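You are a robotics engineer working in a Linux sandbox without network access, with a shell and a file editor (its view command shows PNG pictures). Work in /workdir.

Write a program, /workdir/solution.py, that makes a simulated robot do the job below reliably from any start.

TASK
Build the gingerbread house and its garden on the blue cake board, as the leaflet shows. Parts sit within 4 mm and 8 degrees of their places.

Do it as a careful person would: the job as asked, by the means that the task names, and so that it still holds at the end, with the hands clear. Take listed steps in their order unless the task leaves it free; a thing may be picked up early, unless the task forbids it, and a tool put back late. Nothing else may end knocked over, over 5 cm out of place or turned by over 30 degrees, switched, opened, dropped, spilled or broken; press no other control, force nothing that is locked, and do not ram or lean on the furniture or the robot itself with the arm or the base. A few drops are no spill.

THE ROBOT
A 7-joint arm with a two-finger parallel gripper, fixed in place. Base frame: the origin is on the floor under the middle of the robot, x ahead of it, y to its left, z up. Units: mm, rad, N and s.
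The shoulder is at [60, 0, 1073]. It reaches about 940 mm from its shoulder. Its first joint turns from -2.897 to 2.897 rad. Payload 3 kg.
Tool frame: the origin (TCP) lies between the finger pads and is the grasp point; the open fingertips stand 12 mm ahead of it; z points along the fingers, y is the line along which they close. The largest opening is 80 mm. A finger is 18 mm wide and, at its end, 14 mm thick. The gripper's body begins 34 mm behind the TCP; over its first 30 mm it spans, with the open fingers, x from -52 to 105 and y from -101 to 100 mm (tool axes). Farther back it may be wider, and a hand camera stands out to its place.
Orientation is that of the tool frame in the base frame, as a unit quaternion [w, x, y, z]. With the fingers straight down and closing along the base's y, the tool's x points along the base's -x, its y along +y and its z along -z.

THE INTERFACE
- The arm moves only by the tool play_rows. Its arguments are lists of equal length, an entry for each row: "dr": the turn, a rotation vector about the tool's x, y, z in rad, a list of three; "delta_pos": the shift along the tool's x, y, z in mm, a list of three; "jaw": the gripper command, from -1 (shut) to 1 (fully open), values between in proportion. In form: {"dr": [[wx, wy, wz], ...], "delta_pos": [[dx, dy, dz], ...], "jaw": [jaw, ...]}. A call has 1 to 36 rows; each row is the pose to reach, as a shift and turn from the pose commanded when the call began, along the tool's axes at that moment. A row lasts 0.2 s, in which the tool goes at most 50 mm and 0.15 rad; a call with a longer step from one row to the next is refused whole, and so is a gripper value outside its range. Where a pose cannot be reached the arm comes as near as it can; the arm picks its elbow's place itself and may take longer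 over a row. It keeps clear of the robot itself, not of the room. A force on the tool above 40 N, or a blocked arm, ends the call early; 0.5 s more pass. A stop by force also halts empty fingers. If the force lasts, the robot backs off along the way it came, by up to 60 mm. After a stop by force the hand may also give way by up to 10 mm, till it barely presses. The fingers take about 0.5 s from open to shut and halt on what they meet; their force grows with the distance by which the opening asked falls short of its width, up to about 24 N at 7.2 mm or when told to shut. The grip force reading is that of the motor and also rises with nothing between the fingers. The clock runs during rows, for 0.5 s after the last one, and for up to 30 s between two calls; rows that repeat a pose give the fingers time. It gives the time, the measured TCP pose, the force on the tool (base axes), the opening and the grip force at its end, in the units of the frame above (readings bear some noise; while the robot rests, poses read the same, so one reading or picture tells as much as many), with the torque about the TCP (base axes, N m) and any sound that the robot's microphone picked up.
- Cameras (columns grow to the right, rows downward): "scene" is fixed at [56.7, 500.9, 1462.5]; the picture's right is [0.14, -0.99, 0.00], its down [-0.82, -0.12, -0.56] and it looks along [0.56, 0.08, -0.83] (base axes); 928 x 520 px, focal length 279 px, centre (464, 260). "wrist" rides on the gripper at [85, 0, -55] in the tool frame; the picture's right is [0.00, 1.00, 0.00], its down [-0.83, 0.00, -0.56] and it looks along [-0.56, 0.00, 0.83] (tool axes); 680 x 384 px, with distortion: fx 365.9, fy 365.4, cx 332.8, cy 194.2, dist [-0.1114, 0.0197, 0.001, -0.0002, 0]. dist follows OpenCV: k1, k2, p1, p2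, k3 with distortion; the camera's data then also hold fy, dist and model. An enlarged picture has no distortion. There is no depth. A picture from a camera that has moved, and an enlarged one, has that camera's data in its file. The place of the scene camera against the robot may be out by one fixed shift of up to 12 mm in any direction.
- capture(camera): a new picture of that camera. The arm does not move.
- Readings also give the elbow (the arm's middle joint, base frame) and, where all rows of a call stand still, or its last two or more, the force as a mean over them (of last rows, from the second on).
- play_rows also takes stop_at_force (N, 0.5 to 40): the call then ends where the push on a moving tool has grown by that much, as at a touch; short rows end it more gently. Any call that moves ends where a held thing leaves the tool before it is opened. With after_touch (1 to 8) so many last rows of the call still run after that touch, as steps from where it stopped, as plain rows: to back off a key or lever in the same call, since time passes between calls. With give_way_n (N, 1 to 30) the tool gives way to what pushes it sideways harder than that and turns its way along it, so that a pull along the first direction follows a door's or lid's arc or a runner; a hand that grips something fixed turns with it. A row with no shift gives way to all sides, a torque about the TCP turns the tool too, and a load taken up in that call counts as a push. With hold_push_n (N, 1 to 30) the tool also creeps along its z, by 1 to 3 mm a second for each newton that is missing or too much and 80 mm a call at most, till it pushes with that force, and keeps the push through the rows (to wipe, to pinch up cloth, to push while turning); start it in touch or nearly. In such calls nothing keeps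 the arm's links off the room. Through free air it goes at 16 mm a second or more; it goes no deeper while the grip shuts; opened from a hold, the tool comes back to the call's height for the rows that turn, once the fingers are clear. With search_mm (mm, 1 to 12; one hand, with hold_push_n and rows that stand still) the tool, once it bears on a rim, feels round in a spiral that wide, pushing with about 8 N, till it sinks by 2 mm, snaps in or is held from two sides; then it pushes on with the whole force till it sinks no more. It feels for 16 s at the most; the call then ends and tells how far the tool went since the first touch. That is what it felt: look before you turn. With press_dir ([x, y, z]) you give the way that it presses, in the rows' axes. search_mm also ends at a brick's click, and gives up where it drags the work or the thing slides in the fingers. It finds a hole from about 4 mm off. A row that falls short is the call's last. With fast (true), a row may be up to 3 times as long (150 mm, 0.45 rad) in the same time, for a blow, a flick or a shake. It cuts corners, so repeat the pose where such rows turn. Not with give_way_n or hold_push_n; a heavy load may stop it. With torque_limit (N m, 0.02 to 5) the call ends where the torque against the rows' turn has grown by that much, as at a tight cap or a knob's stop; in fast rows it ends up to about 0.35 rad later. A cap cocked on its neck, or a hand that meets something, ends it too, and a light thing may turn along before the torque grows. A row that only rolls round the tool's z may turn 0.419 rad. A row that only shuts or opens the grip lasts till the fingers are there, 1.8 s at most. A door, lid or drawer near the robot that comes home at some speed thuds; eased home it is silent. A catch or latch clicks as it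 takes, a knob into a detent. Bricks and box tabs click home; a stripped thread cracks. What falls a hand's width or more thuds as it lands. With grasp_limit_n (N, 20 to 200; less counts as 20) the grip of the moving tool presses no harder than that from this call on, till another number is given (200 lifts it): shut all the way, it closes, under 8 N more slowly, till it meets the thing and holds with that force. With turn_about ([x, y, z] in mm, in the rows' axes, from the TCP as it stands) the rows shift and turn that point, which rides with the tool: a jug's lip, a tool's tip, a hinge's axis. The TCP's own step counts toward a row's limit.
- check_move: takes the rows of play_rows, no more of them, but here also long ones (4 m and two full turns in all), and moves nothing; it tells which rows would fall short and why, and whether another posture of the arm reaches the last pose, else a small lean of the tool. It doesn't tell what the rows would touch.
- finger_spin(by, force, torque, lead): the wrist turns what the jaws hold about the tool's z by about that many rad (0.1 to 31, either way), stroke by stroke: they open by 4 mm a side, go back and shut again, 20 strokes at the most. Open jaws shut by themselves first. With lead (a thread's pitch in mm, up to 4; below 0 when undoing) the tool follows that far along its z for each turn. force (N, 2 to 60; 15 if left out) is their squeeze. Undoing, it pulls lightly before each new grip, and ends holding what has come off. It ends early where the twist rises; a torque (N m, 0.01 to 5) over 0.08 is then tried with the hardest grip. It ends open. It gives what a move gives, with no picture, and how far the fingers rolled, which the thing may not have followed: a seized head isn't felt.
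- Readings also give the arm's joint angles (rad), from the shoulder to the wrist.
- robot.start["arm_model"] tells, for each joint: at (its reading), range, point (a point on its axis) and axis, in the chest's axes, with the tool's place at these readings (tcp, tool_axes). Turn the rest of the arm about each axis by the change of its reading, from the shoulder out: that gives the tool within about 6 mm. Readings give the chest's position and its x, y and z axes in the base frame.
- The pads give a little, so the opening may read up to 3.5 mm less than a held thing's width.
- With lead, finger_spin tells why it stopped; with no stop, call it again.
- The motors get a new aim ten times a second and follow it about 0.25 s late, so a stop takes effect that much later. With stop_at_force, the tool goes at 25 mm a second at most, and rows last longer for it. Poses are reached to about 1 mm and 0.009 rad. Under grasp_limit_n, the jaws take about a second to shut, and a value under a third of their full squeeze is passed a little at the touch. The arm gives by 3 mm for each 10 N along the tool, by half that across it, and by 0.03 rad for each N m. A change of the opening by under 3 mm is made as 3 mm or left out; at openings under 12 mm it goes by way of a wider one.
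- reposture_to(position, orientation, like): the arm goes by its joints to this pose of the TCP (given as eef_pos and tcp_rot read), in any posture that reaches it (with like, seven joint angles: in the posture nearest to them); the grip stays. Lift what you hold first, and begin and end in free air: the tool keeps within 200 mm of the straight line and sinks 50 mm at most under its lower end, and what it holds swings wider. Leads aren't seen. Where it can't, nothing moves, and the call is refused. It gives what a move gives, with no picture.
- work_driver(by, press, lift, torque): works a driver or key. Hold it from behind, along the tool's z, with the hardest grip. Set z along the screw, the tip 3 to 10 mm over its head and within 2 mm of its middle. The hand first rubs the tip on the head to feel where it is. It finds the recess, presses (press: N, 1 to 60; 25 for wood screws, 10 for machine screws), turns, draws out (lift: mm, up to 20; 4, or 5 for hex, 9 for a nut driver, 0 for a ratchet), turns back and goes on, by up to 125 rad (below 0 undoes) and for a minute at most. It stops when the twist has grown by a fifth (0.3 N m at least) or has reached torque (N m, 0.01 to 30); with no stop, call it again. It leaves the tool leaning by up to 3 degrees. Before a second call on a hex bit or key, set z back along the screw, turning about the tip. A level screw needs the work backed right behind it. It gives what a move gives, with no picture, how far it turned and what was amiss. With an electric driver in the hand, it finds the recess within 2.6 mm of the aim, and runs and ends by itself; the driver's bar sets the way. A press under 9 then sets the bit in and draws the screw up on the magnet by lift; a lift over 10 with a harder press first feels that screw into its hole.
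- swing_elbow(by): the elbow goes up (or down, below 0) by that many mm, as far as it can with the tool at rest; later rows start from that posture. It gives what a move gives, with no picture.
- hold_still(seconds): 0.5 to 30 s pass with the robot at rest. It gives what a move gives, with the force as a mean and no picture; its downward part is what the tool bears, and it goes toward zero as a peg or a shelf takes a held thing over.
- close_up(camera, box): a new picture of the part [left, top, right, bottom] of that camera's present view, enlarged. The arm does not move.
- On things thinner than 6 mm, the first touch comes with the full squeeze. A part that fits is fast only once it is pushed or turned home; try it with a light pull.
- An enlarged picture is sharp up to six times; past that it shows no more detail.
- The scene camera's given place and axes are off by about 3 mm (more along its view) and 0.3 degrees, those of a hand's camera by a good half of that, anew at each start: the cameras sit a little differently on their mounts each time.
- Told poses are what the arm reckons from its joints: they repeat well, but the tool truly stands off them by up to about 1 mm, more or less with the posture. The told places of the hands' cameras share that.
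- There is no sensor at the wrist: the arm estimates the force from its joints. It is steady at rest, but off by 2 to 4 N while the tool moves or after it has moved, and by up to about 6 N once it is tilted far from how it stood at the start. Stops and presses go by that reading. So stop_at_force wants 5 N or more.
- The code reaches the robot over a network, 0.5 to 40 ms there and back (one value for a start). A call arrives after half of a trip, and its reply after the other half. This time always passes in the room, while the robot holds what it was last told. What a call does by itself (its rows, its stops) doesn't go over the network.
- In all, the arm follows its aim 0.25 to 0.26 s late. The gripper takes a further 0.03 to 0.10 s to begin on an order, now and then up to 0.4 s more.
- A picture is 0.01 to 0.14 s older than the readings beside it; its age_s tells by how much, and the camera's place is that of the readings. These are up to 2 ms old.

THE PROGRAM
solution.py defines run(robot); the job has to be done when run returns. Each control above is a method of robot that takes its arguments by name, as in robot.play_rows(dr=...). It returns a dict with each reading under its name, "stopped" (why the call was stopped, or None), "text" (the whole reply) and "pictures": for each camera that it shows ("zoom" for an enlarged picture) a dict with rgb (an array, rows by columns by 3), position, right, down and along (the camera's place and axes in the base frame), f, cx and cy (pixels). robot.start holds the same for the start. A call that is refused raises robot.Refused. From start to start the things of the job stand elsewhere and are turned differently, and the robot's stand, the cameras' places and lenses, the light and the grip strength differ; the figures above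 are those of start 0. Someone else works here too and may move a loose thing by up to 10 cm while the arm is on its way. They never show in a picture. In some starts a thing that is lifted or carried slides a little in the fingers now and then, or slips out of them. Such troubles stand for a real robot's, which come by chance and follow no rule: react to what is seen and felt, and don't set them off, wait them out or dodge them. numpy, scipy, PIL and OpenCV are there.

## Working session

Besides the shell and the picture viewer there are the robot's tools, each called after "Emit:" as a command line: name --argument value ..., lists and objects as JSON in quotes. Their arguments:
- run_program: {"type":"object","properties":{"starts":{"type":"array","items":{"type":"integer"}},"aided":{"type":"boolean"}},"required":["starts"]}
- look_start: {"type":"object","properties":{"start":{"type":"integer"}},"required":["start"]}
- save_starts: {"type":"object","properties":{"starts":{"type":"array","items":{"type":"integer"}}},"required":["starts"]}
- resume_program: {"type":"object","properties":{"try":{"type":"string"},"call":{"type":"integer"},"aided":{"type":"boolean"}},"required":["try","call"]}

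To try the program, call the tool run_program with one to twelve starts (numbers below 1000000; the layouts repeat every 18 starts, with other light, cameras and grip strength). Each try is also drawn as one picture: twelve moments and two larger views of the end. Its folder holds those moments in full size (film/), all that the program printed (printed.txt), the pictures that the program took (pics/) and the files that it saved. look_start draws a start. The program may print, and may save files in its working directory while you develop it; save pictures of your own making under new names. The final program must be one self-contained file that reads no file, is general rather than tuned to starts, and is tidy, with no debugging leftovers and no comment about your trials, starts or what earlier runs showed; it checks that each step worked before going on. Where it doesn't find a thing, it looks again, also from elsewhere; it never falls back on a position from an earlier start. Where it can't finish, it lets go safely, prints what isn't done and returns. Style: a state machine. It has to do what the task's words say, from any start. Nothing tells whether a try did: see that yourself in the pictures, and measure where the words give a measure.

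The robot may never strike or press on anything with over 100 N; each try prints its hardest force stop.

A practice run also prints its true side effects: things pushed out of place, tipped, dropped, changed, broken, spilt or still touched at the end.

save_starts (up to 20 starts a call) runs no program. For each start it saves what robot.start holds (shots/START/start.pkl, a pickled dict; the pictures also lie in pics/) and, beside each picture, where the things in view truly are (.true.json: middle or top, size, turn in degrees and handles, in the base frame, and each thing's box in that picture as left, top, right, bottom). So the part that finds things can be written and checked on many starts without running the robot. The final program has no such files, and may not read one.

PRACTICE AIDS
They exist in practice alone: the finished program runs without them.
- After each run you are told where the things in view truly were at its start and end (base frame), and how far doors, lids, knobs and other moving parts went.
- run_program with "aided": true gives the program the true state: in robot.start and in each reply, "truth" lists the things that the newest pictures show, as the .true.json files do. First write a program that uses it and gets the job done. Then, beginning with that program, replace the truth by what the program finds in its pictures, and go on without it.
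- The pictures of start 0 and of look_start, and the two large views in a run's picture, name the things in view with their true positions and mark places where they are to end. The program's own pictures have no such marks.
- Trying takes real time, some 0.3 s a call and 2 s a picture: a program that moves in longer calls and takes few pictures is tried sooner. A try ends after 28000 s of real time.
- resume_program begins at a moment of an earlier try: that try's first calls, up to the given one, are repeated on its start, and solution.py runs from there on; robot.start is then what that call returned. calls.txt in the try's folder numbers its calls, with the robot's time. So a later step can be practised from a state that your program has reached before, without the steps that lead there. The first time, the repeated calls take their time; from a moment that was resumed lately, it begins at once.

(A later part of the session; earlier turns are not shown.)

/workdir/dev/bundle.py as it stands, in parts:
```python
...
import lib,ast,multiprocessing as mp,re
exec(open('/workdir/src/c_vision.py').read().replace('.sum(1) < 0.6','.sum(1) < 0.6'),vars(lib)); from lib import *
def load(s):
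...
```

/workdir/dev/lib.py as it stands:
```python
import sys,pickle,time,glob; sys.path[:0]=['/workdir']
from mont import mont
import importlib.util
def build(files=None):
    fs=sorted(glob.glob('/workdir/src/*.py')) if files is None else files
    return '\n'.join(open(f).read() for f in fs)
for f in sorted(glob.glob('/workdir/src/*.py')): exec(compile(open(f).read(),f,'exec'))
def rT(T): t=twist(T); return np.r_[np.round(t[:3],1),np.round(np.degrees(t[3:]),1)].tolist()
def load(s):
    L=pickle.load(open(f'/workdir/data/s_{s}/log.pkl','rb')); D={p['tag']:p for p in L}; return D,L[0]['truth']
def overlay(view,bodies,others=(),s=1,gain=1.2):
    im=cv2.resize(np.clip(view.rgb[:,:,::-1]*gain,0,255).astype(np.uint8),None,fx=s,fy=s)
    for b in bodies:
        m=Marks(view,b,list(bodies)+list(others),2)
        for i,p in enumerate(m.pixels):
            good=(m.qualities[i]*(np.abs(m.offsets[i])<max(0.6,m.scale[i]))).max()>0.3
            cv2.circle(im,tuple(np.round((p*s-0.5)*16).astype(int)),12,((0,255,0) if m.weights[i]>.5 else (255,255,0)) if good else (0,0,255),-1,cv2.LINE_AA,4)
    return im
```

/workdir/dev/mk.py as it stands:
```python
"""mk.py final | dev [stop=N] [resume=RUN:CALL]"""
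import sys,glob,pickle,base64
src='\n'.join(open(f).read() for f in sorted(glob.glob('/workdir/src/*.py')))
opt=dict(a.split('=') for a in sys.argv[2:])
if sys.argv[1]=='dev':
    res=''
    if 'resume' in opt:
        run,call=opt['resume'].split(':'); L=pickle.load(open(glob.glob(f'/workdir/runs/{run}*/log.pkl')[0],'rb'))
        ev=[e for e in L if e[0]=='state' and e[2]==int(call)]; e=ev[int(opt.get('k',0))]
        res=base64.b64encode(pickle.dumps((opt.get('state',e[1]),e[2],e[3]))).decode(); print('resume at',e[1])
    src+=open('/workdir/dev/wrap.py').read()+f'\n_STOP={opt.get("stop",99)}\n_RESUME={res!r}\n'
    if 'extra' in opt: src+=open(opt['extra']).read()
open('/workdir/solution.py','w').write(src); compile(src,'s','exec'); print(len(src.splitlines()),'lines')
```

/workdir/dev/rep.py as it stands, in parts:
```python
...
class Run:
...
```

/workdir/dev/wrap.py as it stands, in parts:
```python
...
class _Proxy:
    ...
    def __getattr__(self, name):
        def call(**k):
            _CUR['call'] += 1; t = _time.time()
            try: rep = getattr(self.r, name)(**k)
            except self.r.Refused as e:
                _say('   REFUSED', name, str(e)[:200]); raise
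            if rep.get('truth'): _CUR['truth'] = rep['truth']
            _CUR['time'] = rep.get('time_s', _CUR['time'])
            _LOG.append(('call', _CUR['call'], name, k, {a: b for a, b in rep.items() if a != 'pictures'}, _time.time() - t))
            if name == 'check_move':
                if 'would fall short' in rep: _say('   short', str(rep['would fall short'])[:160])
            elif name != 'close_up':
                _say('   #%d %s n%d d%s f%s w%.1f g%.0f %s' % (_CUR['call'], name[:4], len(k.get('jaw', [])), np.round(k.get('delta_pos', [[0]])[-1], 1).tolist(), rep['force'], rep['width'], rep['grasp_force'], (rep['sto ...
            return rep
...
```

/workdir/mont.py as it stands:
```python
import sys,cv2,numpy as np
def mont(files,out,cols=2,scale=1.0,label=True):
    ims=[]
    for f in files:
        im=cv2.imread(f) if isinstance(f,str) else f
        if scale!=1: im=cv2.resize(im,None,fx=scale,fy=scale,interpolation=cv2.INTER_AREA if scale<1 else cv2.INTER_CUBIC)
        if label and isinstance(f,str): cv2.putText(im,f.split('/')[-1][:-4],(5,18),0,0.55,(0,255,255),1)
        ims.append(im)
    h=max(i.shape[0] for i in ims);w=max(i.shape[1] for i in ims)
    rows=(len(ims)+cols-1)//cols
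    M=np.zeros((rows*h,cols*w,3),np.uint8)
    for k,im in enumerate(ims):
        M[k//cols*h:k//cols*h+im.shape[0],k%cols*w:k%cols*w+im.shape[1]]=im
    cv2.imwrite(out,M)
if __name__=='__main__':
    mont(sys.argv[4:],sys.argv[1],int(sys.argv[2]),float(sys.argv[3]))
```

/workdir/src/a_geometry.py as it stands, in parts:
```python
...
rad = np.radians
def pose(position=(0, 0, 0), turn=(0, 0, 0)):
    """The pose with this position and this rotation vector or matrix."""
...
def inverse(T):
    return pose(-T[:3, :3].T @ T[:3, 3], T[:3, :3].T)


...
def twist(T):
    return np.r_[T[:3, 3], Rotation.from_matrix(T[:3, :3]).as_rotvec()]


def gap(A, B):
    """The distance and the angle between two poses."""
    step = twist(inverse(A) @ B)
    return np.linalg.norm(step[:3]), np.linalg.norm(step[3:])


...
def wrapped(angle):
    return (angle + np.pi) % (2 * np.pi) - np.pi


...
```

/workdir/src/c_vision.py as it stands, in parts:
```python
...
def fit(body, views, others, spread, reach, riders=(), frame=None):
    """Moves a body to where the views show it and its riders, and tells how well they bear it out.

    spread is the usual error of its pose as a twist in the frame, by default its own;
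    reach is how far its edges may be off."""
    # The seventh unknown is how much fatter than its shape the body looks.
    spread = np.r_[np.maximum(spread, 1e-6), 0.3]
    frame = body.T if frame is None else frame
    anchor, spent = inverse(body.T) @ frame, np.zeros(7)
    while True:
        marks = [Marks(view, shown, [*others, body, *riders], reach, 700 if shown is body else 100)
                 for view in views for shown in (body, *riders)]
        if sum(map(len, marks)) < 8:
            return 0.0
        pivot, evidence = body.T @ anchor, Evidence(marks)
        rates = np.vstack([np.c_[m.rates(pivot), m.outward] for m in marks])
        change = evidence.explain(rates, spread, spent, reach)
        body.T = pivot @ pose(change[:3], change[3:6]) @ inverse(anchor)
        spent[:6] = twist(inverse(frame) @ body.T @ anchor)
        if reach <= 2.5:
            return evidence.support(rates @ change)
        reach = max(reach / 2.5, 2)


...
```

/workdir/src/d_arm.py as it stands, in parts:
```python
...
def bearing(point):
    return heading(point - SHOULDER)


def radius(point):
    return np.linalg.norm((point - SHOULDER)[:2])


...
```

```bash
cd /workdir/dev; python3 - <<'E'
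from rep import *
for s in (0,8,15,4):
    r=Run('025_start%d'%s); J=[r.C[i] for i in sorted(r.C) if r.C[i][2]=='play_rows']
    out=[];last=80;lw=80
    for e in J:
        j=(e[3]['jaw'][-1]+1)*40; w=e[4]['width']
        if abs(j-last)>0.01: out.append(('\n   ' if j>last and len(out)%12<3 and 0 else '')+'%.1f=%.1f'%(j,w)+('*' if e[4]['grasp_force']>1 else ''))
        elif abs(w-lw)>0.25: out.append('(%.1f)'%w)
        last=j;lw=w
    print(s,' '.join(out))
E
```

```text
0 21.0=21.5 9.2=9.1 2.8=6.1* 21.0=21.1 9.2=10.1 2.8=6.0* 21.0=21.0 9.2=10.0 2.8=6.6* 21.0=20.6 9.2=9.1 2.8=6.5* 21.0=21.5 43.5=43.5 31.7=31.5 26.2=29.5* 43.5=43.5 42.0=43.5 30.2=30.5 25.3=28.0* 42.0=42.0 30.2=30.1 25.3=28.0* 42.0=42.0 40.0=39.0 28.2=28.0 24.0=27.2* 40.0=40.2 47.5=47.2 35.7=35.2 31.0=33.2* 47.5=47.2 35.7=35.2 31.0=33.2* 47.5=47.2 35.7=35.2 31.0=33.2* 42.5=42.2 47.5=47.2 35.7=35.2 31.0=33.2* 42.5=42.3 33.5=33.3 21.7=21.3 15.3=17.7* 33.5=33.7 21.7=21.7 15.3=17.6* 33.5=33.6 21.7=21.6 15.3=17.6* 33.5=33.6 74.0=73.6 62.2=62.6 59.3=59.9 74.0=73.9 62.2=61.9 59.3=59.9* 74.0=73.9
8 21.0=20.9 9.2=9.8 2.8=6.0* 21.0=21.0 9.2=10.0 2.8=6.6* 21.0=20.6 9.2=9.2 2.8=6.6* 21.0=20.6 9.2=9.2 2.8=6.6* 21.0=20.6 43.5=43.6 31.7=31.6 26.2=29.3* 43.5=43.3 42.0=43.3 30.2=30.4 25.3=27.8* 42.0=41.8 30.2=30.0 25.3=27.6* 42.0=41.5 40.0=41.5 28.2=28.6 24.0=26.0* 40.0=40.0 47.5=48.0 35.7=36.0 31.0=33.1* 47.5=47.0 35.7=36.1 31.0=33.2* 47.5=47.2 35.7=36.2 31.0=33.4* 42.5=42.2 47.5=47.2 35.7=36.2 31.0=33.2* 42.5=42.2 33.5=33.2 21.7=22.2 15.3=17.8* 33.5=33.7 21.7=21.7 15.3=17.6* 33.5=33.6 21.7=21.6 15.3=17.8* 33.5=33.7 21.7=21.7 15.3=17.8* 33.5=33.7 74.0=73.7 62.2=62.6 59.3=59.9 74.0=73.9 62.2=61.9 59.3=59.9* 74.0=73.9 62.2=61.9 59.3=58.9 74.0=73.9 62.2=61.9 59.3=58.9 74.0=73.9 62.2=61.9 59.3=58.9 74.0=73.9 62.2=61.9 59.3=58.9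 74.0=73.9
15 21.0=21.4 9.2=8.6 2.8=5.1* 21.0=21.1 9.2=10.2 2.8=6.4* 21.0=21.4 9.2=9.0 2.8=6.4* 21.0=21.4 9.2=9.0 2.8=6.4* 21.0=21.4 9.2=9.0 2.8=5.4* (2.6) 21.0=21.4 9.2=9.0 2.8=5.1* 21.0=21.1 43.5=43.2 31.7=31.4 26.2=29.1* 43.5=43.2 42.0=43.2 30.2=30.1 25.3=28.2* 42.0=41.9 30.2=30.1 25.3=27.8* 42.0=41.9 40.0=39.0 28.2=27.8 24.0=25.9* 40.0=40.0 47.5=48.0 35.7=35.8 31.0=33.0* 47.5=47.0 35.7=35.8 31.0=33.3* 47.5=47.4 35.7=35.5 31.0=33.3* 42.5=42.2 47.5=47.4 35.7=35.2 31.0=33.3* 42.5=42.2 33.5=33.3 21.7=21.1 15.3=17.3* 33.5=33.3 21.7=21.4 15.3=17.6* 33.5=33.6 21.7=21.4 15.3=17.3* 33.5=33.3 74.0=73.3 62.2=62.4 59.3=59.8* (60.2) 74.0=73.9 62.2=61.8 59.3=59.8* 74.0=73.9 26.0=25.9 14.2=13.8 8.8=12.2* 26.0=25.9 14.2=14.1 8.8=11.5* 26.0=25.6
4 21.0=20.8 9.2=9.5 2.8=6.5* 21.0=20.5 9.2=9.0 2.8=6.5* 21.0=20.5 9.2=9.0 2.8=6.5* (6.2) 21.0=21.2 9.2=8.8 2.8=6.2* 21.0=21.2 43.5=43.2 31.7=31.2 26.2=29.5* 43.5=43.5 42.0=43.5 30.2=30.5 25.3=28.5* 42.0=42.5 30.2=30.5 25.3=28.2* 42.0=42.2 40.0=39.2 28.2=28.2 24.0=26.0* 40.0=40.0 47.5=48.0 35.7=36.0 31.0=33.2* 47.5=47.2 35.7=35.2 31.0=33.5* 47.5=47.5 35.7=35.5 31.0=33.5* 42.5=42.5 47.5=47.5 35.7=35.5 31.0=33.5* (33.2) 42.5=42.2 33.5=33.2 21.7=22.2 15.3=17.5* 33.5=33.5 21.7=21.5 15.3=17.5* 33.5=33.5 21.7=21.8 15.3=17.8* 33.5=33.8 74.0=73.8 62.2=61.8 59.3=60.0* 74.0=74.0 62.2=62.0 59.3=60.0* 74.0=74.0 26.0=26.0 14.2=14.0 8.8=12.0* 26.0=26.0 14.2=14.0 8.8=12.0* 26.0=26.0
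```

```bash
cd /workdir; cp solution.py /tmp/sol_dev_backup.py; cat > solution.py <<'E'
def run(robot):
    def jaw(o):
        r=robot.play_rows(dr=[[0,0,0]]*3,delta_pos=[[0,0,0]]*3,jaw=[o/40-1]*3); return '%g=%.1f'%(o,r['width'])
    for seq in ([21,9.2,33.5,80,74,62.2,59.3],[21,8.6,33.5,80,74,62.2,59.3],[10.4,33.5,0,74,62.2,59.3],[21,9.5,33.5,80,62,59.3],[21,7.5,33.5,80,69,62,59.3]):
        print(' '.join(jaw(o) for o in seq))
E
```

```text
(no output)
```

Emit:
run_program --starts '[0,8,15]' --aided true

```text
start 0: the program ran to its end; ended at 43 s after 33 calls; force stops 0; side effects: none; picture: runs/026_start0/film.png
truly, at the start (base frame, mm): cake board middle [362.0, 427.0, 754.0], turned -51.0 degrees; gingerbread gable middle [189.0, 648.0, 802.0], turned -45.0 degrees; gingerbread wall middle [98.0, 665.0, 779.0], turned -45.0 degrees; gingerbread roof middle [551.0, 262.0, 757.0], turned -43.0 degrees; dark tree biscuit middle [6.0, 607.0, 785.0], turned -45.0 degrees; pale tree biscuit middle [43.0, 644.0, 789.0], turned -45.0 degrees; fence wafer middle [-32.0, 569.0, 767.0], turned -45.0 degrees; candy stick middle [124.0, 488.0, 778.0], turned -45.0 degrees; gingerbread gable middle [198.0, 714.0, 802.0], turned -45.0 degrees; gingerbread wall middle [177.0, 585.0, 779.0], turned -45.0 degrees; gingerbread roof middle [631.0, 187.0, 757.0], turned -43.0 degrees; dark tree biscuit middle [69.0, 543.0, 785.0], turned -45.0 degrees; pale tree biscuit middle [107.0, 581.0, 789.0], turned -45.0 degrees; fence wafer middle [32.0, 506.0, 767.0], turned -45.0 degrees; candy stick middle [162.0, 525.0, 778.0], turned -45.0 degrees; chocolate door middle [87.0, 450.0, 773.0], turned -45.0 degrees
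truly, at the end (base frame, mm): cake board middle [362.0, 427.0, 754.0], turned -51.0 degrees; gingerbread gable middle [189.0, 648.0, 802.0], turned -45.0 degrees; gingerbread wall middle [98.0, 665.0, 779.0], turned -45.0 degrees; gingerbread roof middle [551.0, 262.0, 757.0], turned -43.0 degrees; dark tree biscuit middle [6.0, 607.0, 785.0], turned -45.0 degrees; pale tree biscuit middle [43.0, 644.0, 789.0], turned -45.0 degrees; fence wafer middle [-32.0, 569.0, 767.0], turned -45.0 degrees; candy stick middle [124.0, 488.0, 778.0], turned -45.0 degrees; gingerbread gable middle [198.0, 714.0, 802.0], turned -45.0 degrees; gingerbread wall middle [177.0, 585.0, 779.0], turned -45.0 degrees; gingerbread roof middle [631.0, 187.0, 757.0], turned -43.0 degrees; dark tree biscuit middle [69.0, 543.0, 785.0], turned -45.0 degrees; pale tree biscuit middle [107.0, 581.0, 789.0], turned -45.0 degrees; fence wafer middle [32.0, 506.0, 767.0], turned -45.0 degrees; candy stick middle [162.0, 525.0, 778.0], turned -45.0 degrees; chocolate door middle [87.0, 450.0, 773.0], turned -45.0 degrees
21=20.7 9.2=9.4 33.5=33.4 80=80.0 74=74.0 62.2=62.0 59.3=59.0
21=21.0 8.6=8.0 33.5=34.0 80=80.0 74=74.0 62.2=62.0 59.3=59.0
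10.4=10.0 33.5=33.0 0=0.0 74=74.0 62.2=62.0 59.3=59.0
21=21.0 9.5=10.0 33.5=34.0 80=80.0 62=62.0 59.3=59.0
21=21.0 7.5=7.9 33.5=33.9 80=80.0 69=69.0 62=62.0 59.3=59.0

start 8: the program ran to its end; ended at 44 s after 33 calls; force stops 0; side effects: none; picture: runs/026_start8/film.png
truly, at the start (base frame, mm): cake board middle [464.0, 373.0, 754.0], turned 133.0 degrees; gingerbread gable middle [286.0, 636.0, 802.0], turned -38.0 degrees; gingerbread wall middle [194.0, 641.0, 779.0], turned -38.0 degrees; gingerbread roof middle [690.0, 232.0, 757.0], turned -51.0 degrees; dark tree biscuit middle [109.0, 573.0, 785.0], turned -38.0 degrees; pale tree biscuit middle [142.0, 614.0, 789.0], turned -38.0 degrees; fence wafer middle [77.0, 531.0, 767.0], turned -38.0 degrees; candy stick middle [241.0, 469.0, 778.0], turned -38.0 degrees; gingerbread gable middle [288.0, 702.0, 802.0], turned -38.0 degrees; gingerbread wall middle [282.0, 572.0, 779.0], turned -38.0 degrees; gingerbread roof middle [759.0, 146.0, 757.0], turned -51.0 degrees; dark tree biscuit middle [180.0, 517.0, 785.0], turned -38.0 degrees; pale tree biscuit middle [213.0, 559.0, 789.0], turned -38.0 degrees; fence wafer middle [147.0, 475.0, 767.0], turned -38.0 degrees; candy stick middle [274.0, 510.0, 778.0], turned -38.0 degrees; chocolate door middle [209.0, 427.0, 773.0], turned -38.0 degrees
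truly, at the end (base frame, mm): cake board middle [464.0, 373.0, 754.0], turned 133.0 degrees; gingerbread gable middle [286.0, 636.0, 802.0], turned -38.0 degrees; gingerbread wall middle [194.0, 641.0, 779.0], turned -38.0 degrees; gingerbread roof middle [690.0, 232.0, 757.0], turned -51.0 degrees; dark tree biscuit middle [109.0, 573.0, 785.0], turned -38.0 degrees; pale tree biscuit middle [142.0, 614.0, 789.0], turned -38.0 degrees; fence wafer middle [77.0, 531.0, 767.0], turned -38.0 degrees; candy stick middle [241.0, 469.0, 778.0], turned -38.0 degrees; gingerbread gable middle [288.0, 702.0, 802.0], turned -38.0 degrees; gingerbread wall middle [282.0, 572.0, 779.0], turned -38.0 degrees; gingerbread roof middle [759.0, 146.0, 757.0], turned -51.0 degrees; dark tree biscuit middle [180.0, 517.0, 785.0], turned -38.0 degrees; pale tree biscuit middle [213.0, 559.0, 789.0], turned -38.0 degrees; fence wafer middle [147.0, 475.0, 767.0], turned -38.0 degrees; candy stick middle [274.0, 510.0, 778.0], turned -38.0 degrees; chocolate door middle [209.0, 427.0, 773.0], turned -38.0 degrees
21=20.9 9.2=9.8 33.5=33.8 80=80.0 74=74.0 62.2=62.0 59.3=59.0
21=21.0 8.6=8.0 33.5=34.0 80=80.0 74=74.0 62.2=62.0 59.3=59.0
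10.4=10.6 33.5=33.5 0=0.0 74=74.2 62.2=62.2 59.3=59.2
21=21.1 9.5=10.1 33.5=33.1 80=79.4 62=61.4 59.3=58.6
21=20.5 7.5=7.1 33.5=33.1 80=79.6 69=68.6 62=61.6 59.3=58.6

start 15: the program ran to its end; ended at 43 s after 33 calls; force stops 0; side effects: none; picture: runs/026_start15/film.png
truly, at the start (base frame, mm): cake board middle [440.0, 515.0, 754.0], turned -43.0 degrees; gingerbread gable middle [295.0, 756.0, 802.0], turned -47.0 degrees; gingerbread wall middle [205.0, 775.0, 779.0], turned -47.0 degrees; gingerbread roof middle [691.0, 378.0, 757.0], turned -43.0 degrees; dark tree biscuit middle [111.0, 719.0, 785.0], turned -47.0 degrees; pale tree biscuit middle [150.0, 756.0, 789.0], turned -47.0 degrees; fence wafer middle [73.0, 683.0, 767.0], turned -47.0 degrees; candy stick middle [227.0, 597.0, 778.0], turned -47.0 degrees; gingerbread gable middle [306.0, 821.0, 802.0], turned -47.0 degrees; gingerbread wall middle [282.0, 693.0, 779.0], turned -47.0 degrees; gingerbread roof middle [771.0, 303.0, 757.0], turned -43.0 degrees; dark tree biscuit middle [173.0, 654.0, 785.0], turned -47.0 degrees; pale tree biscuit middle [211.0, 690.0, 789.0], turned -47.0 degrees; fence wafer middle [135.0, 617.0, 767.0], turned -47.0 degrees; candy stick middle [265.0, 634.0, 778.0], turned -47.0 degrees; chocolate door middle [188.0, 561.0, 773.0], turned -47.0 degrees
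truly, at the end (base frame, mm): cake board middle [440.0, 515.0, 754.0], turned -43.0 degrees; gingerbread gable middle [295.0, 756.0, 802.0], turned -47.0 degrees; gingerbread wall middle [205.0, 775.0, 779.0], turned -47.0 degrees; gingerbread roof middle [691.0, 378.0, 757.0], turned -43.0 degrees; dark tree biscuit middle [111.0, 719.0, 785.0], turned -47.0 degrees; pale tree biscuit middle [150.0, 756.0, 789.0], turned -47.0 degrees; fence wafer middle [73.0, 683.0, 767.0], turned -47.0 degrees; candy stick middle [227.0, 597.0, 778.0], turned -47.0 degrees; gingerbread gable middle [306.0, 821.0, 802.0], turned -47.0 degrees; gingerbread wall middle [282.0, 693.0, 779.0], turned -47.0 degrees; gingerbread roof middle [771.0, 303.0, 757.0], turned -43.0 degrees; dark tree biscuit middle [173.0, 654.0, 785.0], turned -47.0 degrees; pale tree biscuit middle [211.0, 690.0, 789.0], turned -47.0 degrees; fence wafer middle [135.0, 617.0, 767.0], turned -47.0 degrees; candy stick middle [265.0, 634.0, 778.0], turned -47.0 degrees; chocolate door middle [188.0, 561.0, 773.0], turned -47.0 degrees
21=21.4 9.2=8.6 33.5=33.6 80=79.7 74=73.6 62.2=62.7 59.3=59.5
21=20.5 8.6=9.3 33.5=33.3 80=80.0 74=73.9 62.2=62.1 59.3=58.9
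10.4=10.6 33.5=33.6 0=0.0 74=73.9 62.2=62.1 59.3=58.9
21=21.1 9.5=9.9 33.5=33.9 80=80.0 62=62.1 59.3=58.9
21=21.1 7.5=8.0 33.5=33.9 80=79.7 69=68.5 62=61.4 59.3=58.6
```

```bash
cd /workdir/dev; ls ../shots ../shots/0 ../shots/0/pics; python3 - <<'E'
from lib import *
import json
print([ (t['name'],t.get('size')) for t in load(0)[1]][:3], load(0)[1][0])
for s in range(18):
    T=load(s)[1]
    g=[t for t in T if 'gable' in t['name']]; b=[t for t in T if 'board' in t['name']][0]; r=[t for t in T if 'roof' in t['name']]
    def d(t):
        c=np.array(t['centre']); return 'r%.0f b%.0f rel%.0f'%(radius(c),np.degrees(bearing(c)),np.degrees(wrapped(2*(rad(t['yaw'])-bearing(c)))/2))
    print(s,'board',d(b),'yaw',b['yaw'],'| gables',[d(t) for t in g],'| roofs',[d(t) for t in r])
E
```

```text
../shots:
0
1
10
11
12
13
14
15
16
17
2
3
4
5
6
7
8
9

../shots/0:
pics
start.pkl

../shots/0/pics:
000_scene.json
000_scene.png
000_scene.true.json
000_wrist.json
000_wrist.png
000_wrist.true.json
[('cake board', [290.0, 230.0, 28.0]), ('gingerbread gable', [154.0, 7.0, 105.0]), ('gingerbread wall', [74.0, 7.0, 58.0])] {'name': 'cake board', 'centre': [362.0, 427.0, 754.0], 'size': [290.0, 230.0, 28.0], 'yaw': -51.0, 'tilt': 0, 'foot_top_z': [740.0, 768.0]}
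0 board r523 b55 rel74 yaw -51.0 | gables ['r661 b79 rel56', 'r727 b79 rel56'] | roofs ['r557 b28 rel-71', 'r601 b18 rel-61']
1 board r664 b39 rel-82 yaw -43.0 | gables ['r730 b62 rel74', 'r793 b64 rel72'] | roofs ['r763 b20 rel-72', 'r805 b12 rel-64']
2 board r564 b38 rel89 yaw -53.0 | gables ['r638 b65 rel67', 'r702 b66 rel66'] | roofs ['r693 b18 rel-61', 'r752 b11 rel-54']
3 board r542 b40 rel-84 yaw -44.0 | gables ['r649 b66 rel70', 'r712 b67 rel69'] | roofs ['r676 b17 rel-67', 'r726 b9 rel-59']
4 board r503 b48 rel88 yaw -44.0 | gables ['r692 b73 rel58', 'r758 b74 rel57'] | roofs ['r652 b26 rel-69', 'r699 b17 rel-60']
5 board r561 b37 rel-76 yaw -39.0 | gables ['r638 b65 rel70', 'r701 b67 rel68'] | roofs ['r678 b17 rel-65', 'r732 b9 rel-57']
6 board r629 b49 rel84 yaw -47.0 | gables ['r788 b70 rel68', 'r852 b71 rel67'] | roofs ['r734 b28 rel-70', 'r777 b20 rel-62']
7 board r546 b38 rel-83 yaw -45.0 | gables ['r644 b66 rel65', 'r709 b67 rel64'] | roofs ['r706 b17 rel-67', 'r756 b9 rel-59']
8 board r550 b43 rel-90 yaw 133.0 | gables ['r675 b70 rel72', 'r738 b72 rel70'] | roofs ['r671 b20 rel-71', 'r714 b12 rel-63']
9 board r556 b33 rel-78 yaw -45.0 | gables ['r622 b61 rel74', 'r685 b63 rel72'] | roofs ['r714 b14 rel-58', 'r713 b3 rel-46']
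10 board r673 b41 rel1 yaw 42.0 | gables ['r790 b62 rel65', 'r854 b63 rel64'] | roofs ['r818 b22 rel-68', 'r865 b15 rel-61']
11 board r625 b40 rel-82 yaw -42.0 | gables ['r732 b64 rel76', 'r794 b66 rel74'] | roofs ['r799 b22 rel-69', 'r846 b15 rel-62']
12 board r598 b53 rel78 yaw -49.0 | gables ['r745 b75 rel58', 'r812 b75 rel58'] | roofs ['r673 b31 rel-75', 'r709 b22 rel-66']
13 board r542 b34 rel-82 yaw -48.0 | gables ['r622 b61 rel74', 'r685 b63 rel72'] | roofs ['r708 b14 rel-61', 'r767 b7 rel-54']
14 board r603 b49 rel3 yaw 52.0 | gables ['r724 b72 rel62', 'r788 b73 rel61'] | roofs ['r693 b27 rel-72', 'r733 b19 rel-64']
15 board r640 b54 rel83 yaw -43.0 | gables ['r792 b73 rel60', 'r857 b73 rel60'] | roofs ['r736 b31 rel-74', 'r773 b23 rel-66']
16 board r636 b46 rel88 yaw -46.0 | gables ['r730 b72 rel64', 'r795 b73 rel63'] | roofs ['r710 b26 rel-72', 'r752 b18 rel-64']
17 board r626 b43 rel-83 yaw -40.0 | gables ['r713 b68 rel68', 'r777 b69 rel67'] | roofs ['r715 b22 rel-72', 'r757 b14 rel-64']
```

```bash
cd /workdir; cat dev/sq.py; grep -h -i "roof" runs/02[234]_*/squeeze.txt | cut -c1-260 | head -20; grep -h "roof" runs/02[234]_*/printed.txt | head
```

```text
import sys,itertools,glob
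for f in sorted(glob.glob(f'/workdir/runs/{sys.argv[1]}_*/squeeze.txt')):
    print('==',f.split('/')[3])
    for l in open(f):
        if ':' not in l:
            if 'variant' not in l: print(l.strip())
            continue
        h,t=l.strip().split(':'); it=[x.split('>') for x in t.split()]
        def show(g):
            g=[v for _,v in g]
            if 'door' in h or len(g)<4: return ','.join(g)
            odd=[f'#{i}:{v}' for i,v in enumerate(g) if not v[-1].isdigit()]; ok=[v for v in g if v[-1].isdigit()]
            W=[float(v.split('/')[0]) for v in ok]; N=[float(v.split('/')[1]) for v in ok]
            return f'n{len(ok)} w{min(W):g}-{max(W):g} N'+','.join('%.0f'%n for n in N)+' '+' '.join(odd)
        print(h.split(' w')[0],' '.join(a+'>'+show(g) for a,g in itertools.groupby(it,key=lambda x:x[0])))
roof edges two w25 o39: 25.0>27.0/11.1(27.0/11) 24.5>25.5/4.9(25.1/7) 24.0>25.5/5.4(25.5/4) 23.5>25.1/6.7(25.5/4) 23.0>24.7/9.1(25.5/6) 22.5>23.9/5.3(24.3/2) 22.0>23.6/7.4(24.3/2) 21.5>23.6/8.5(24.3/3) 21.0>23.6/9.9(22.0/29) 20.5>22.4/9.3(23.9/2) 20.0>22.4/9.3
roof not seen
roof faces two w28 o42: 26.5>28.4/7.5(28.4/8) 25.9>28.1/7.6(28.4/7) 25.3>28.1/9.9(28.4/6) 24.7>27.7/10.9(28.4/6) 24.1>27.7/11.7(28.4/6) 23.5>27.4/12.3(28.1/7) 22.9>27.4/13.2(28.1/7) 22.3>27.1/16.6(28.1/6) 21.7>27.1/17.0(28.1/6) 21.1>26.1/19.0(27.7/3) 20.5>26.1
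roof faces direct w28 o42: 26.5>28.4/8.5(28.4/7) 25.9>28.4/8.6(28.4/8) 25.3>28.1/10.4(28.4/8) 24.7>28.1/11.2(28.4/8) 24.1>28.1/12.4(28.4/9) 23.5>28.1/12.9(28.4/8) 22.9>27.4/18.9(28.4/8) 22.3>27.4/18.8(28.4/9) 21.7>27.4/18.8(28.4/8) 21.1>27.4/19.4(28.4/8) 20.5>
roof faces two w28 o42: 26.5>28.3/8.6(28.4/8) 25.9>28.1/8.9(28.3/7) 25.3>27.7/8.5(27.9/7) 24.7>27.5/11.0(27.9/7) 24.1>27.4/13.2(27.9/8) 23.5>27.2/13.3(27.9/7) 22.9>27.2/14.9(27.9/8) 22.3>26.8/18.6(27.9/7) 21.7>26.3/22.0(27.7/4) 21.1>26.1/20.1(27.5/4) 20.5>26.1
roof faces direct w28 o42: 26.5>28.3/9.8(28.4/8) 25.9>28.3/9.9(28.4/8) 25.3>28.1/11.9(28.4/7) 24.7>28.1/12.7(28.3/9) 24.1>27.9/13.6(28.3/9) 23.5>27.7/14.3(28.3/9) 22.9>27.4/21.7(28.4/8) 22.3>27.2/21.6(28.3/8) 21.7>27.2/22.9(28.3/8) 21.1>27.0/22.3(28.1/8) 20.5>
roof edges two w25 o39: 25.0>26.0/4.2(25.6/7) 24.5>25.7/5.6(25.6/8) 24.0>25.5/8.2(25.2/9) 23.5>25.2/10.9(25.7/6) 23.0>24.4/6.1(24.6/5) 22.5>24.3/8.5(22.1/34) 22.0>23.4/6.1(24.4/0) 21.5>23.1/7.8(24.4/2) 21.0>22.9/10.9(24.4/2) 20.5>22.9/10.4(24.4/2) 20.0>22.6/15
roof edges direct w25 o39: 25.0>27.2/10.3(26.8/16) 24.5>26.9/14.5(26.9/16) 24.0>27.0/14.0(26.9/16) 23.5>26.7/19.2(26.8/16) 23.0>26.7/20.2(26.8/16) 22.5>26.7/20.2(26.8/16) 22.0>26.5/22.4(25.9/7) 21.5>25.1/16.7(25.7/8) 21.0>24.8/20.9(25.7/8) 20.5>24.8/21.8(25.7/
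```

```bash
cd /workdir; python3 - <<'E'
import re
p='src/c_vision.py'; s=open(p).read()
s=s.replace("body.T = pivot @ pose(change[:3], change[3:6]) @ inverse(anchor)","body.T = squared(pivot @ pose(change[:3], change[3:6]) @ inverse(anchor))")
open(p,'w').write(s)
p='src/a_geometry.py'; s=open(p).read()
s=s.replace('''def gap(A, B):''','''def squared(T):
    """The pose T without the rounding errors that its axes have gathered."""
    return pose(*np.split(twist(T), 2))


def gap(A, B):''')
open(p,'w').write(s)
E
sed -i "s/str(rep.get('sound', '') or '')/str(rep.get('heard', '') or '')/" dev/wrap.py; python3 dev/mk.py dev stop=0
```

```text
1867 lines
```

Emit:
run_program --starts '[11,12,13,16,17]' --aided true

```text
start 11: the program ran to its end; ended at 40 s after 23 calls; force stops 0; side effects: none; picture: runs/027_start11/film.png
truly, at the start (base frame, mm): cake board middle [540.0, 401.0, 754.0], turned -42.0 degrees; gingerbread gable middle [380.0, 658.0, 802.0], turned -40.0 degrees; gingerbread wall middle [288.0, 667.0, 779.0], turned -40.0 degrees; gingerbread roof middle [801.0, 299.0, 757.0], turned -47.0 degrees; dark tree biscuit middle [201.0, 601.0, 785.0], turned -40.0 degrees; pale tree biscuit middle [236.0, 642.0, 789.0], turned -40.0 degrees; fence wafer middle [167.0, 560.0, 767.0], turned -40.0 degrees; candy stick middle [330.0, 493.0, 778.0], turned -40.0 degrees; gingerbread gable middle [384.0, 725.0, 802.0], turned -40.0 degrees; gingerbread wall middle [374.0, 595.0, 779.0], turned -40.0 degrees; gingerbread roof middle [877.0, 219.0, 757.0], turned -47.0 degrees; dark tree biscuit middle [270.0, 543.0, 785.0], turned -40.0 degrees; pale tree biscuit middle [304.0, 584.0, 789.0], turned -40.0 degrees; fence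 wafer middle [236.0, 502.0, 767.0], turned -40.0 degrees; candy stick middle [364.0, 533.0, 778.0], turned -40.0 degrees; chocolate door middle [296.0, 452.0, 773.0], turned -40.0 degrees
truly, at the end (base frame, mm): cake board middle [540.0, 401.0, 754.0], turned -42.0 degrees; gingerbread gable middle [380.0, 658.0, 802.0], turned -40.0 degrees; gingerbread wall middle [288.0, 667.0, 779.0], turned -40.0 degrees; gingerbread roof middle [801.0, 299.0, 757.0], turned -47.0 degrees; dark tree biscuit middle [201.0, 601.0, 785.0], turned -40.0 degrees; pale tree biscuit middle [236.0, 642.0, 789.0], turned -40.0 degrees; fence wafer middle [167.0, 560.0, 767.0], turned -40.0 degrees; candy stick middle [330.0, 493.0, 778.0], turned -40.0 degrees; gingerbread gable middle [384.0, 725.0, 802.0], turned -40.0 degrees; gingerbread wall middle [374.0, 595.0, 779.0], turned -40.0 degrees; gingerbread roof middle [877.0, 219.0, 757.0], turned -47.0 degrees; dark tree biscuit middle [270.0, 543.0, 785.0], turned -40.0 degrees; pale tree biscuit middle [304.0, 584.0, 789.0], turned -40.0 degrees; fence wafer middle [236.0, 502.0, 767.0], turned -40.0 degrees; candy stick middle [364.0, 533.0, 778.0], turned -40.0 degrees; chocolate door middle [296.0, 452.0, 773.0], turned -40.0 degrees
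real 87 s, sim 40 s, calls 23

start 12: the program ran to its end; ended at 40 s after 23 calls; force stops 0; side effects: none; picture: runs/027_start12/film.png
truly, at the start (base frame, mm): cake board middle [423.0, 475.0, 754.0], turned -49.0 degrees; gingerbread gable middle [256.0, 719.0, 802.0], turned -47.0 degrees; gingerbread wall middle [165.0, 739.0, 779.0], turned -47.0 degrees; gingerbread roof middle [637.0, 346.0, 757.0], turned -44.0 degrees; dark tree biscuit middle [71.0, 685.0, 785.0], turned -47.0 degrees; pale tree biscuit middle [110.0, 721.0, 789.0], turned -47.0 degrees; fence wafer middle [33.0, 648.0, 767.0], turned -47.0 degrees; candy stick middle [186.0, 561.0, 778.0], turned -47.0 degrees; gingerbread gable middle [268.0, 785.0, 802.0], turned -47.0 degrees; gingerbread wall middle [242.0, 657.0, 779.0], turned -47.0 degrees; gingerbread roof middle [716.0, 270.0, 757.0], turned -44.0 degrees; dark tree biscuit middle [133.0, 619.0, 785.0], turned -47.0 degrees; pale tree biscuit middle [171.0, 655.0, 789.0], turned -47.0 degrees; fence wafer middle [94.0, 582.0, 767.0], turned -47.0 degrees; candy stick middle [225.0, 597.0, 778.0], turned -47.0 degrees; chocolate door middle [147.0, 525.0, 773.0], turned -47.0 degrees
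truly, at the end (base frame, mm): cake board middle [423.0, 475.0, 754.0], turned -49.0 degrees; gingerbread gable middle [256.0, 719.0, 802.0], turned -47.0 degrees; gingerbread wall middle [165.0, 739.0, 779.0], turned -47.0 degrees; gingerbread roof middle [637.0, 346.0, 757.0], turned -44.0 degrees; dark tree biscuit middle [71.0, 685.0, 785.0], turned -47.0 degrees; pale tree biscuit middle [110.0, 721.0, 789.0], turned -47.0 degrees; fence wafer middle [33.0, 648.0, 767.0], turned -47.0 degrees; candy stick middle [186.0, 561.0, 778.0], turned -47.0 degrees; gingerbread gable middle [268.0, 785.0, 802.0], turned -47.0 degrees; gingerbread wall middle [242.0, 657.0, 779.0], turned -47.0 degrees; gingerbread roof middle [716.0, 270.0, 757.0], turned -44.0 degrees; dark tree biscuit middle [133.0, 619.0, 785.0], turned -47.0 degrees; pale tree biscuit middle [171.0, 655.0, 789.0], turned -47.0 degrees; fence wafer middle [94.0, 582.0, 767.0], turned -47.0 degrees; candy stick middle [225.0, 597.0, 778.0], turned -47.0 degrees; chocolate door middle [147.0, 525.0, 773.0], turned -47.0 degrees
real 84 s, sim 40 s, calls 23

start 13: the program ran to its end; ended at 44 s after 26 calls; force stops 0; side effects: none; picture: runs/027_start13/film.png
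truly, at the start (base frame, mm): cake board middle [510.0, 302.0, 754.0], turned -48.0 degrees; gingerbread gable middle [366.0, 542.0, 802.0], turned -45.0 degrees; gingerbread wall middle [274.0, 559.0, 779.0], turned -45.0 degrees; gingerbread roof middle [746.0, 174.0, 757.0], turned -47.0 degrees; dark tree biscuit middle [182.0, 501.0, 785.0], turned -45.0 degrees; pale tree biscuit middle [220.0, 538.0, 789.0], turned -45.0 degrees; fence wafer middle [145.0, 463.0, 767.0], turned -45.0 degrees; candy stick middle [301.0, 382.0, 778.0], turned -45.0 degrees; gingerbread gable middle [375.0, 608.0, 802.0], turned -45.0 degrees; gingerbread wall middle [354.0, 479.0, 779.0], turned -45.0 degrees; gingerbread roof middle [821.0, 94.0, 757.0], turned -47.0 degrees; dark tree biscuit middle [246.0, 437.0, 785.0], turned -45.0 degrees; pale tree biscuit middle [284.0, 474.0, 789.0], turned -45.0 degrees; fence wafer middle [209.0, 400.0, 767.0], turned -45.0 degrees; candy stick middle [339.0, 419.0, 778.0], turned -45.0 degrees; chocolate door middle [264.0, 344.0, 773.0], turned -45.0 degrees
truly, at the end (base frame, mm): cake board middle [510.0, 302.0, 754.0], turned -48.0 degrees; gingerbread gable middle [366.0, 542.0, 802.0], turned -45.0 degrees; gingerbread wall middle [274.0, 559.0, 779.0], turned -45.0 degrees; gingerbread roof middle [746.0, 174.0, 757.0], turned -47.0 degrees; dark tree biscuit middle [182.0, 501.0, 785.0], turned -45.0 degrees; pale tree biscuit middle [220.0, 538.0, 789.0], turned -45.0 degrees; fence wafer middle [145.0, 463.0, 767.0], turned -45.0 degrees; candy stick middle [301.0, 382.0, 778.0], turned -45.0 degrees; gingerbread gable middle [375.0, 608.0, 802.0], turned -45.0 degrees; gingerbread wall middle [354.0, 479.0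, 779.0], turned -45.0 degrees; gingerbread roof middle [821.0, 94.0, 757.0], turned -47.0 degrees; dark tree biscuit middle [246.0, 437.0, 785.0], turned -45.0 degrees; pale tree biscuit middle [284.0, 474.0, 789.0], turned -45.0 degrees; fence wafer middle [209.0, 400.0, 767.0], turned -45.0 degrees; candy stick middle [339.0, 419.0, 778.0], turned -45.0 degrees; chocolate door middle [264.0, 344.0, 773.0], turned -45.0 degrees
real 88 s, sim 44 s, calls 26

start 16: the program ran to its end; ended at 42 s after 24 calls; force stops 0; side effects: none; picture: runs/027_start16/film.png
truly, at the start (base frame, mm): cake board middle [498.0, 461.0, 754.0], turned -46.0 degrees; gingerbread gable middle [282.0, 695.0, 802.0], turned -44.0 degrees; gingerbread wall middle [190.0, 709.0, 779.0], turned -44.0 degrees; gingerbread roof middle [698.0, 311.0, 757.0], turned -46.0 degrees; dark tree biscuit middle [100.0, 649.0, 785.0], turned -44.0 degrees; pale tree biscuit middle [136.0, 688.0, 789.0], turned -44.0 degrees; fence wafer middle [63.0, 611.0, 767.0], turned -44.0 degrees; candy stick middle [221.0, 533.0, 778.0], turned -44.0 degrees; gingerbread gable middle [290.0, 761.0, 802.0], turned -44.0 degrees; gingerbread wall middle [271.0, 632.0, 779.0], turned -44.0 degrees; gingerbread roof middle [775.0, 232.0, 757.0], turned -46.0 degrees; dark tree biscuit middle [165.0, 587.0, 785.0], turned -44.0 degrees; pale tree biscuit middle [202.0, 625.0, 789.0], turned -44.0 degrees; fence wafer middle [128.0, 549.0, 767.0], turned -44.0 degrees; candy stick middle [258.0, 572.0, 778.0], turned -44.0 degrees; chocolate door middle [185.0, 495.0, 773.0], turned -44.0 degrees
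truly, at the end (base frame, mm): cake board middle [498.0, 461.0, 754.0], turned -46.0 degrees; gingerbread gable middle [282.0, 695.0, 802.0], turned -44.0 degrees; gingerbread wall middle [190.0, 709.0, 779.0], turned -44.0 degrees; gingerbread roof middle [698.0, 311.0, 757.0], turned -46.0 degrees; dark tree biscuit middle [100.0, 649.0, 785.0], turned -44.0 degrees; pale tree biscuit middle [136.0, 688.0, 789.0], turned -44.0 degrees; fence wafer middle [63.0, 611.0, 767.0], turned -44.0 degrees; candy stick middle [221.0, 533.0, 778.0], turned -44.0 degrees; gingerbread gable middle [290.0, 761.0, 802.0], turned -44.0 degrees; gingerbread wall middle [271.0, 632.0, 779.0], turned -44.0 degrees; gingerbread roof middle [775.0, 232.0, 757.0], turned -46.0 degrees; dark tree biscuit middle [165.0, 587.0, 785.0], turned -44.0 degrees; pale tree biscuit middle [202.0, 625.0, 789.0], turned -44.0 degrees; fence wafer middle [128.0, 549.0, 767.0], turned -44.0 degrees; candy stick middle [258.0, 572.0, 778.0], turned -44.0 degrees; chocolate door middle [185.0, 495.0, 773.0], turned -44.0 degrees
real 83 s, sim 42 s, calls 24

start 17: the program ran to its end; ended at 42 s after 24 calls; force stops 0; side effects: none; picture: runs/027_start17/film.png
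truly, at the start (base frame, mm): cake board middle [517.0, 428.0, 754.0], turned -40.0 degrees; gingerbread gable middle [324.0, 662.0, 802.0], turned -44.0 degrees; gingerbread wall middle [233.0, 677.0, 779.0], turned -44.0 degrees; gingerbread roof middle [725.0, 263.0, 757.0], turned -50.0 degrees; dark tree biscuit middle [142.0, 618.0, 785.0], turned -44.0 degrees; pale tree biscuit middle [179.0, 656.0, 789.0], turned -44.0 degrees; fence wafer middle [105.0, 580.0, 767.0], turned -44.0 degrees; candy stick middle [262.0, 500.0, 778.0], turned -44.0 degrees; gingerbread gable middle [333.0, 727.0, 802.0], turned -44.0 degrees; gingerbread wall middle [313.0, 599.0, 779.0], turned -44.0 degrees; gingerbread roof middle [796.0, 179.0, 757.0], turned -50.0 degrees; dark tree biscuit middle [206.0, 555.0, 785.0], turned -44.0 degrees; pale tree biscuit middle [243.0, 593.0, 789.0], turned -44.0 degrees; fence wafer middle [169.0, 517.0, 767.0], turned -44.0 degrees; candy stick middle [299.0, 538.0, 778.0], turned -44.0 degrees; chocolate door middle [225.0, 463.0, 773.0], turned -44.0 degrees
truly, at the end (base frame, mm): cake board middle [517.0, 428.0, 754.0], turned -40.0 degrees; gingerbread gable middle [324.0, 662.0, 802.0], turned -44.0 degrees; gingerbread wall middle [233.0, 677.0, 779.0], turned -44.0 degrees; gingerbread roof middle [725.0, 263.0, 757.0], turned -50.0 degrees; dark tree biscuit middle [142.0, 618.0, 785.0], turned -44.0 degrees; pale tree biscuit middle [179.0, 656.0, 789.0], turned -44.0 degrees; fence wafer middle [105.0, 580.0, 767.0], turned -44.0 degrees; candy stick middle [262.0, 500.0, 778.0], turned -44.0 degrees; gingerbread gable middle [333.0, 727.0, 802.0], turned -44.0 degrees; gingerbread wall middle [313.0, 599.0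, 779.0], turned -44.0 degrees; gingerbread roof middle [796.0, 179.0, 757.0], turned -50.0 degrees; dark tree biscuit middle [206.0, 555.0, 785.0], turned -44.0 degrees; pale tree biscuit middle [243.0, 593.0, 789.0], turned -44.0 degrees; fence wafer middle [169.0, 517.0, 767.0], turned -44.0 degrees; candy stick middle [299.0, 538.0, 778.0], turned -44.0 degrees; chocolate door middle [225.0, 463.0, 773.0], turned -44.0 degrees
real 88 s, sim 42 s, calls 24
```

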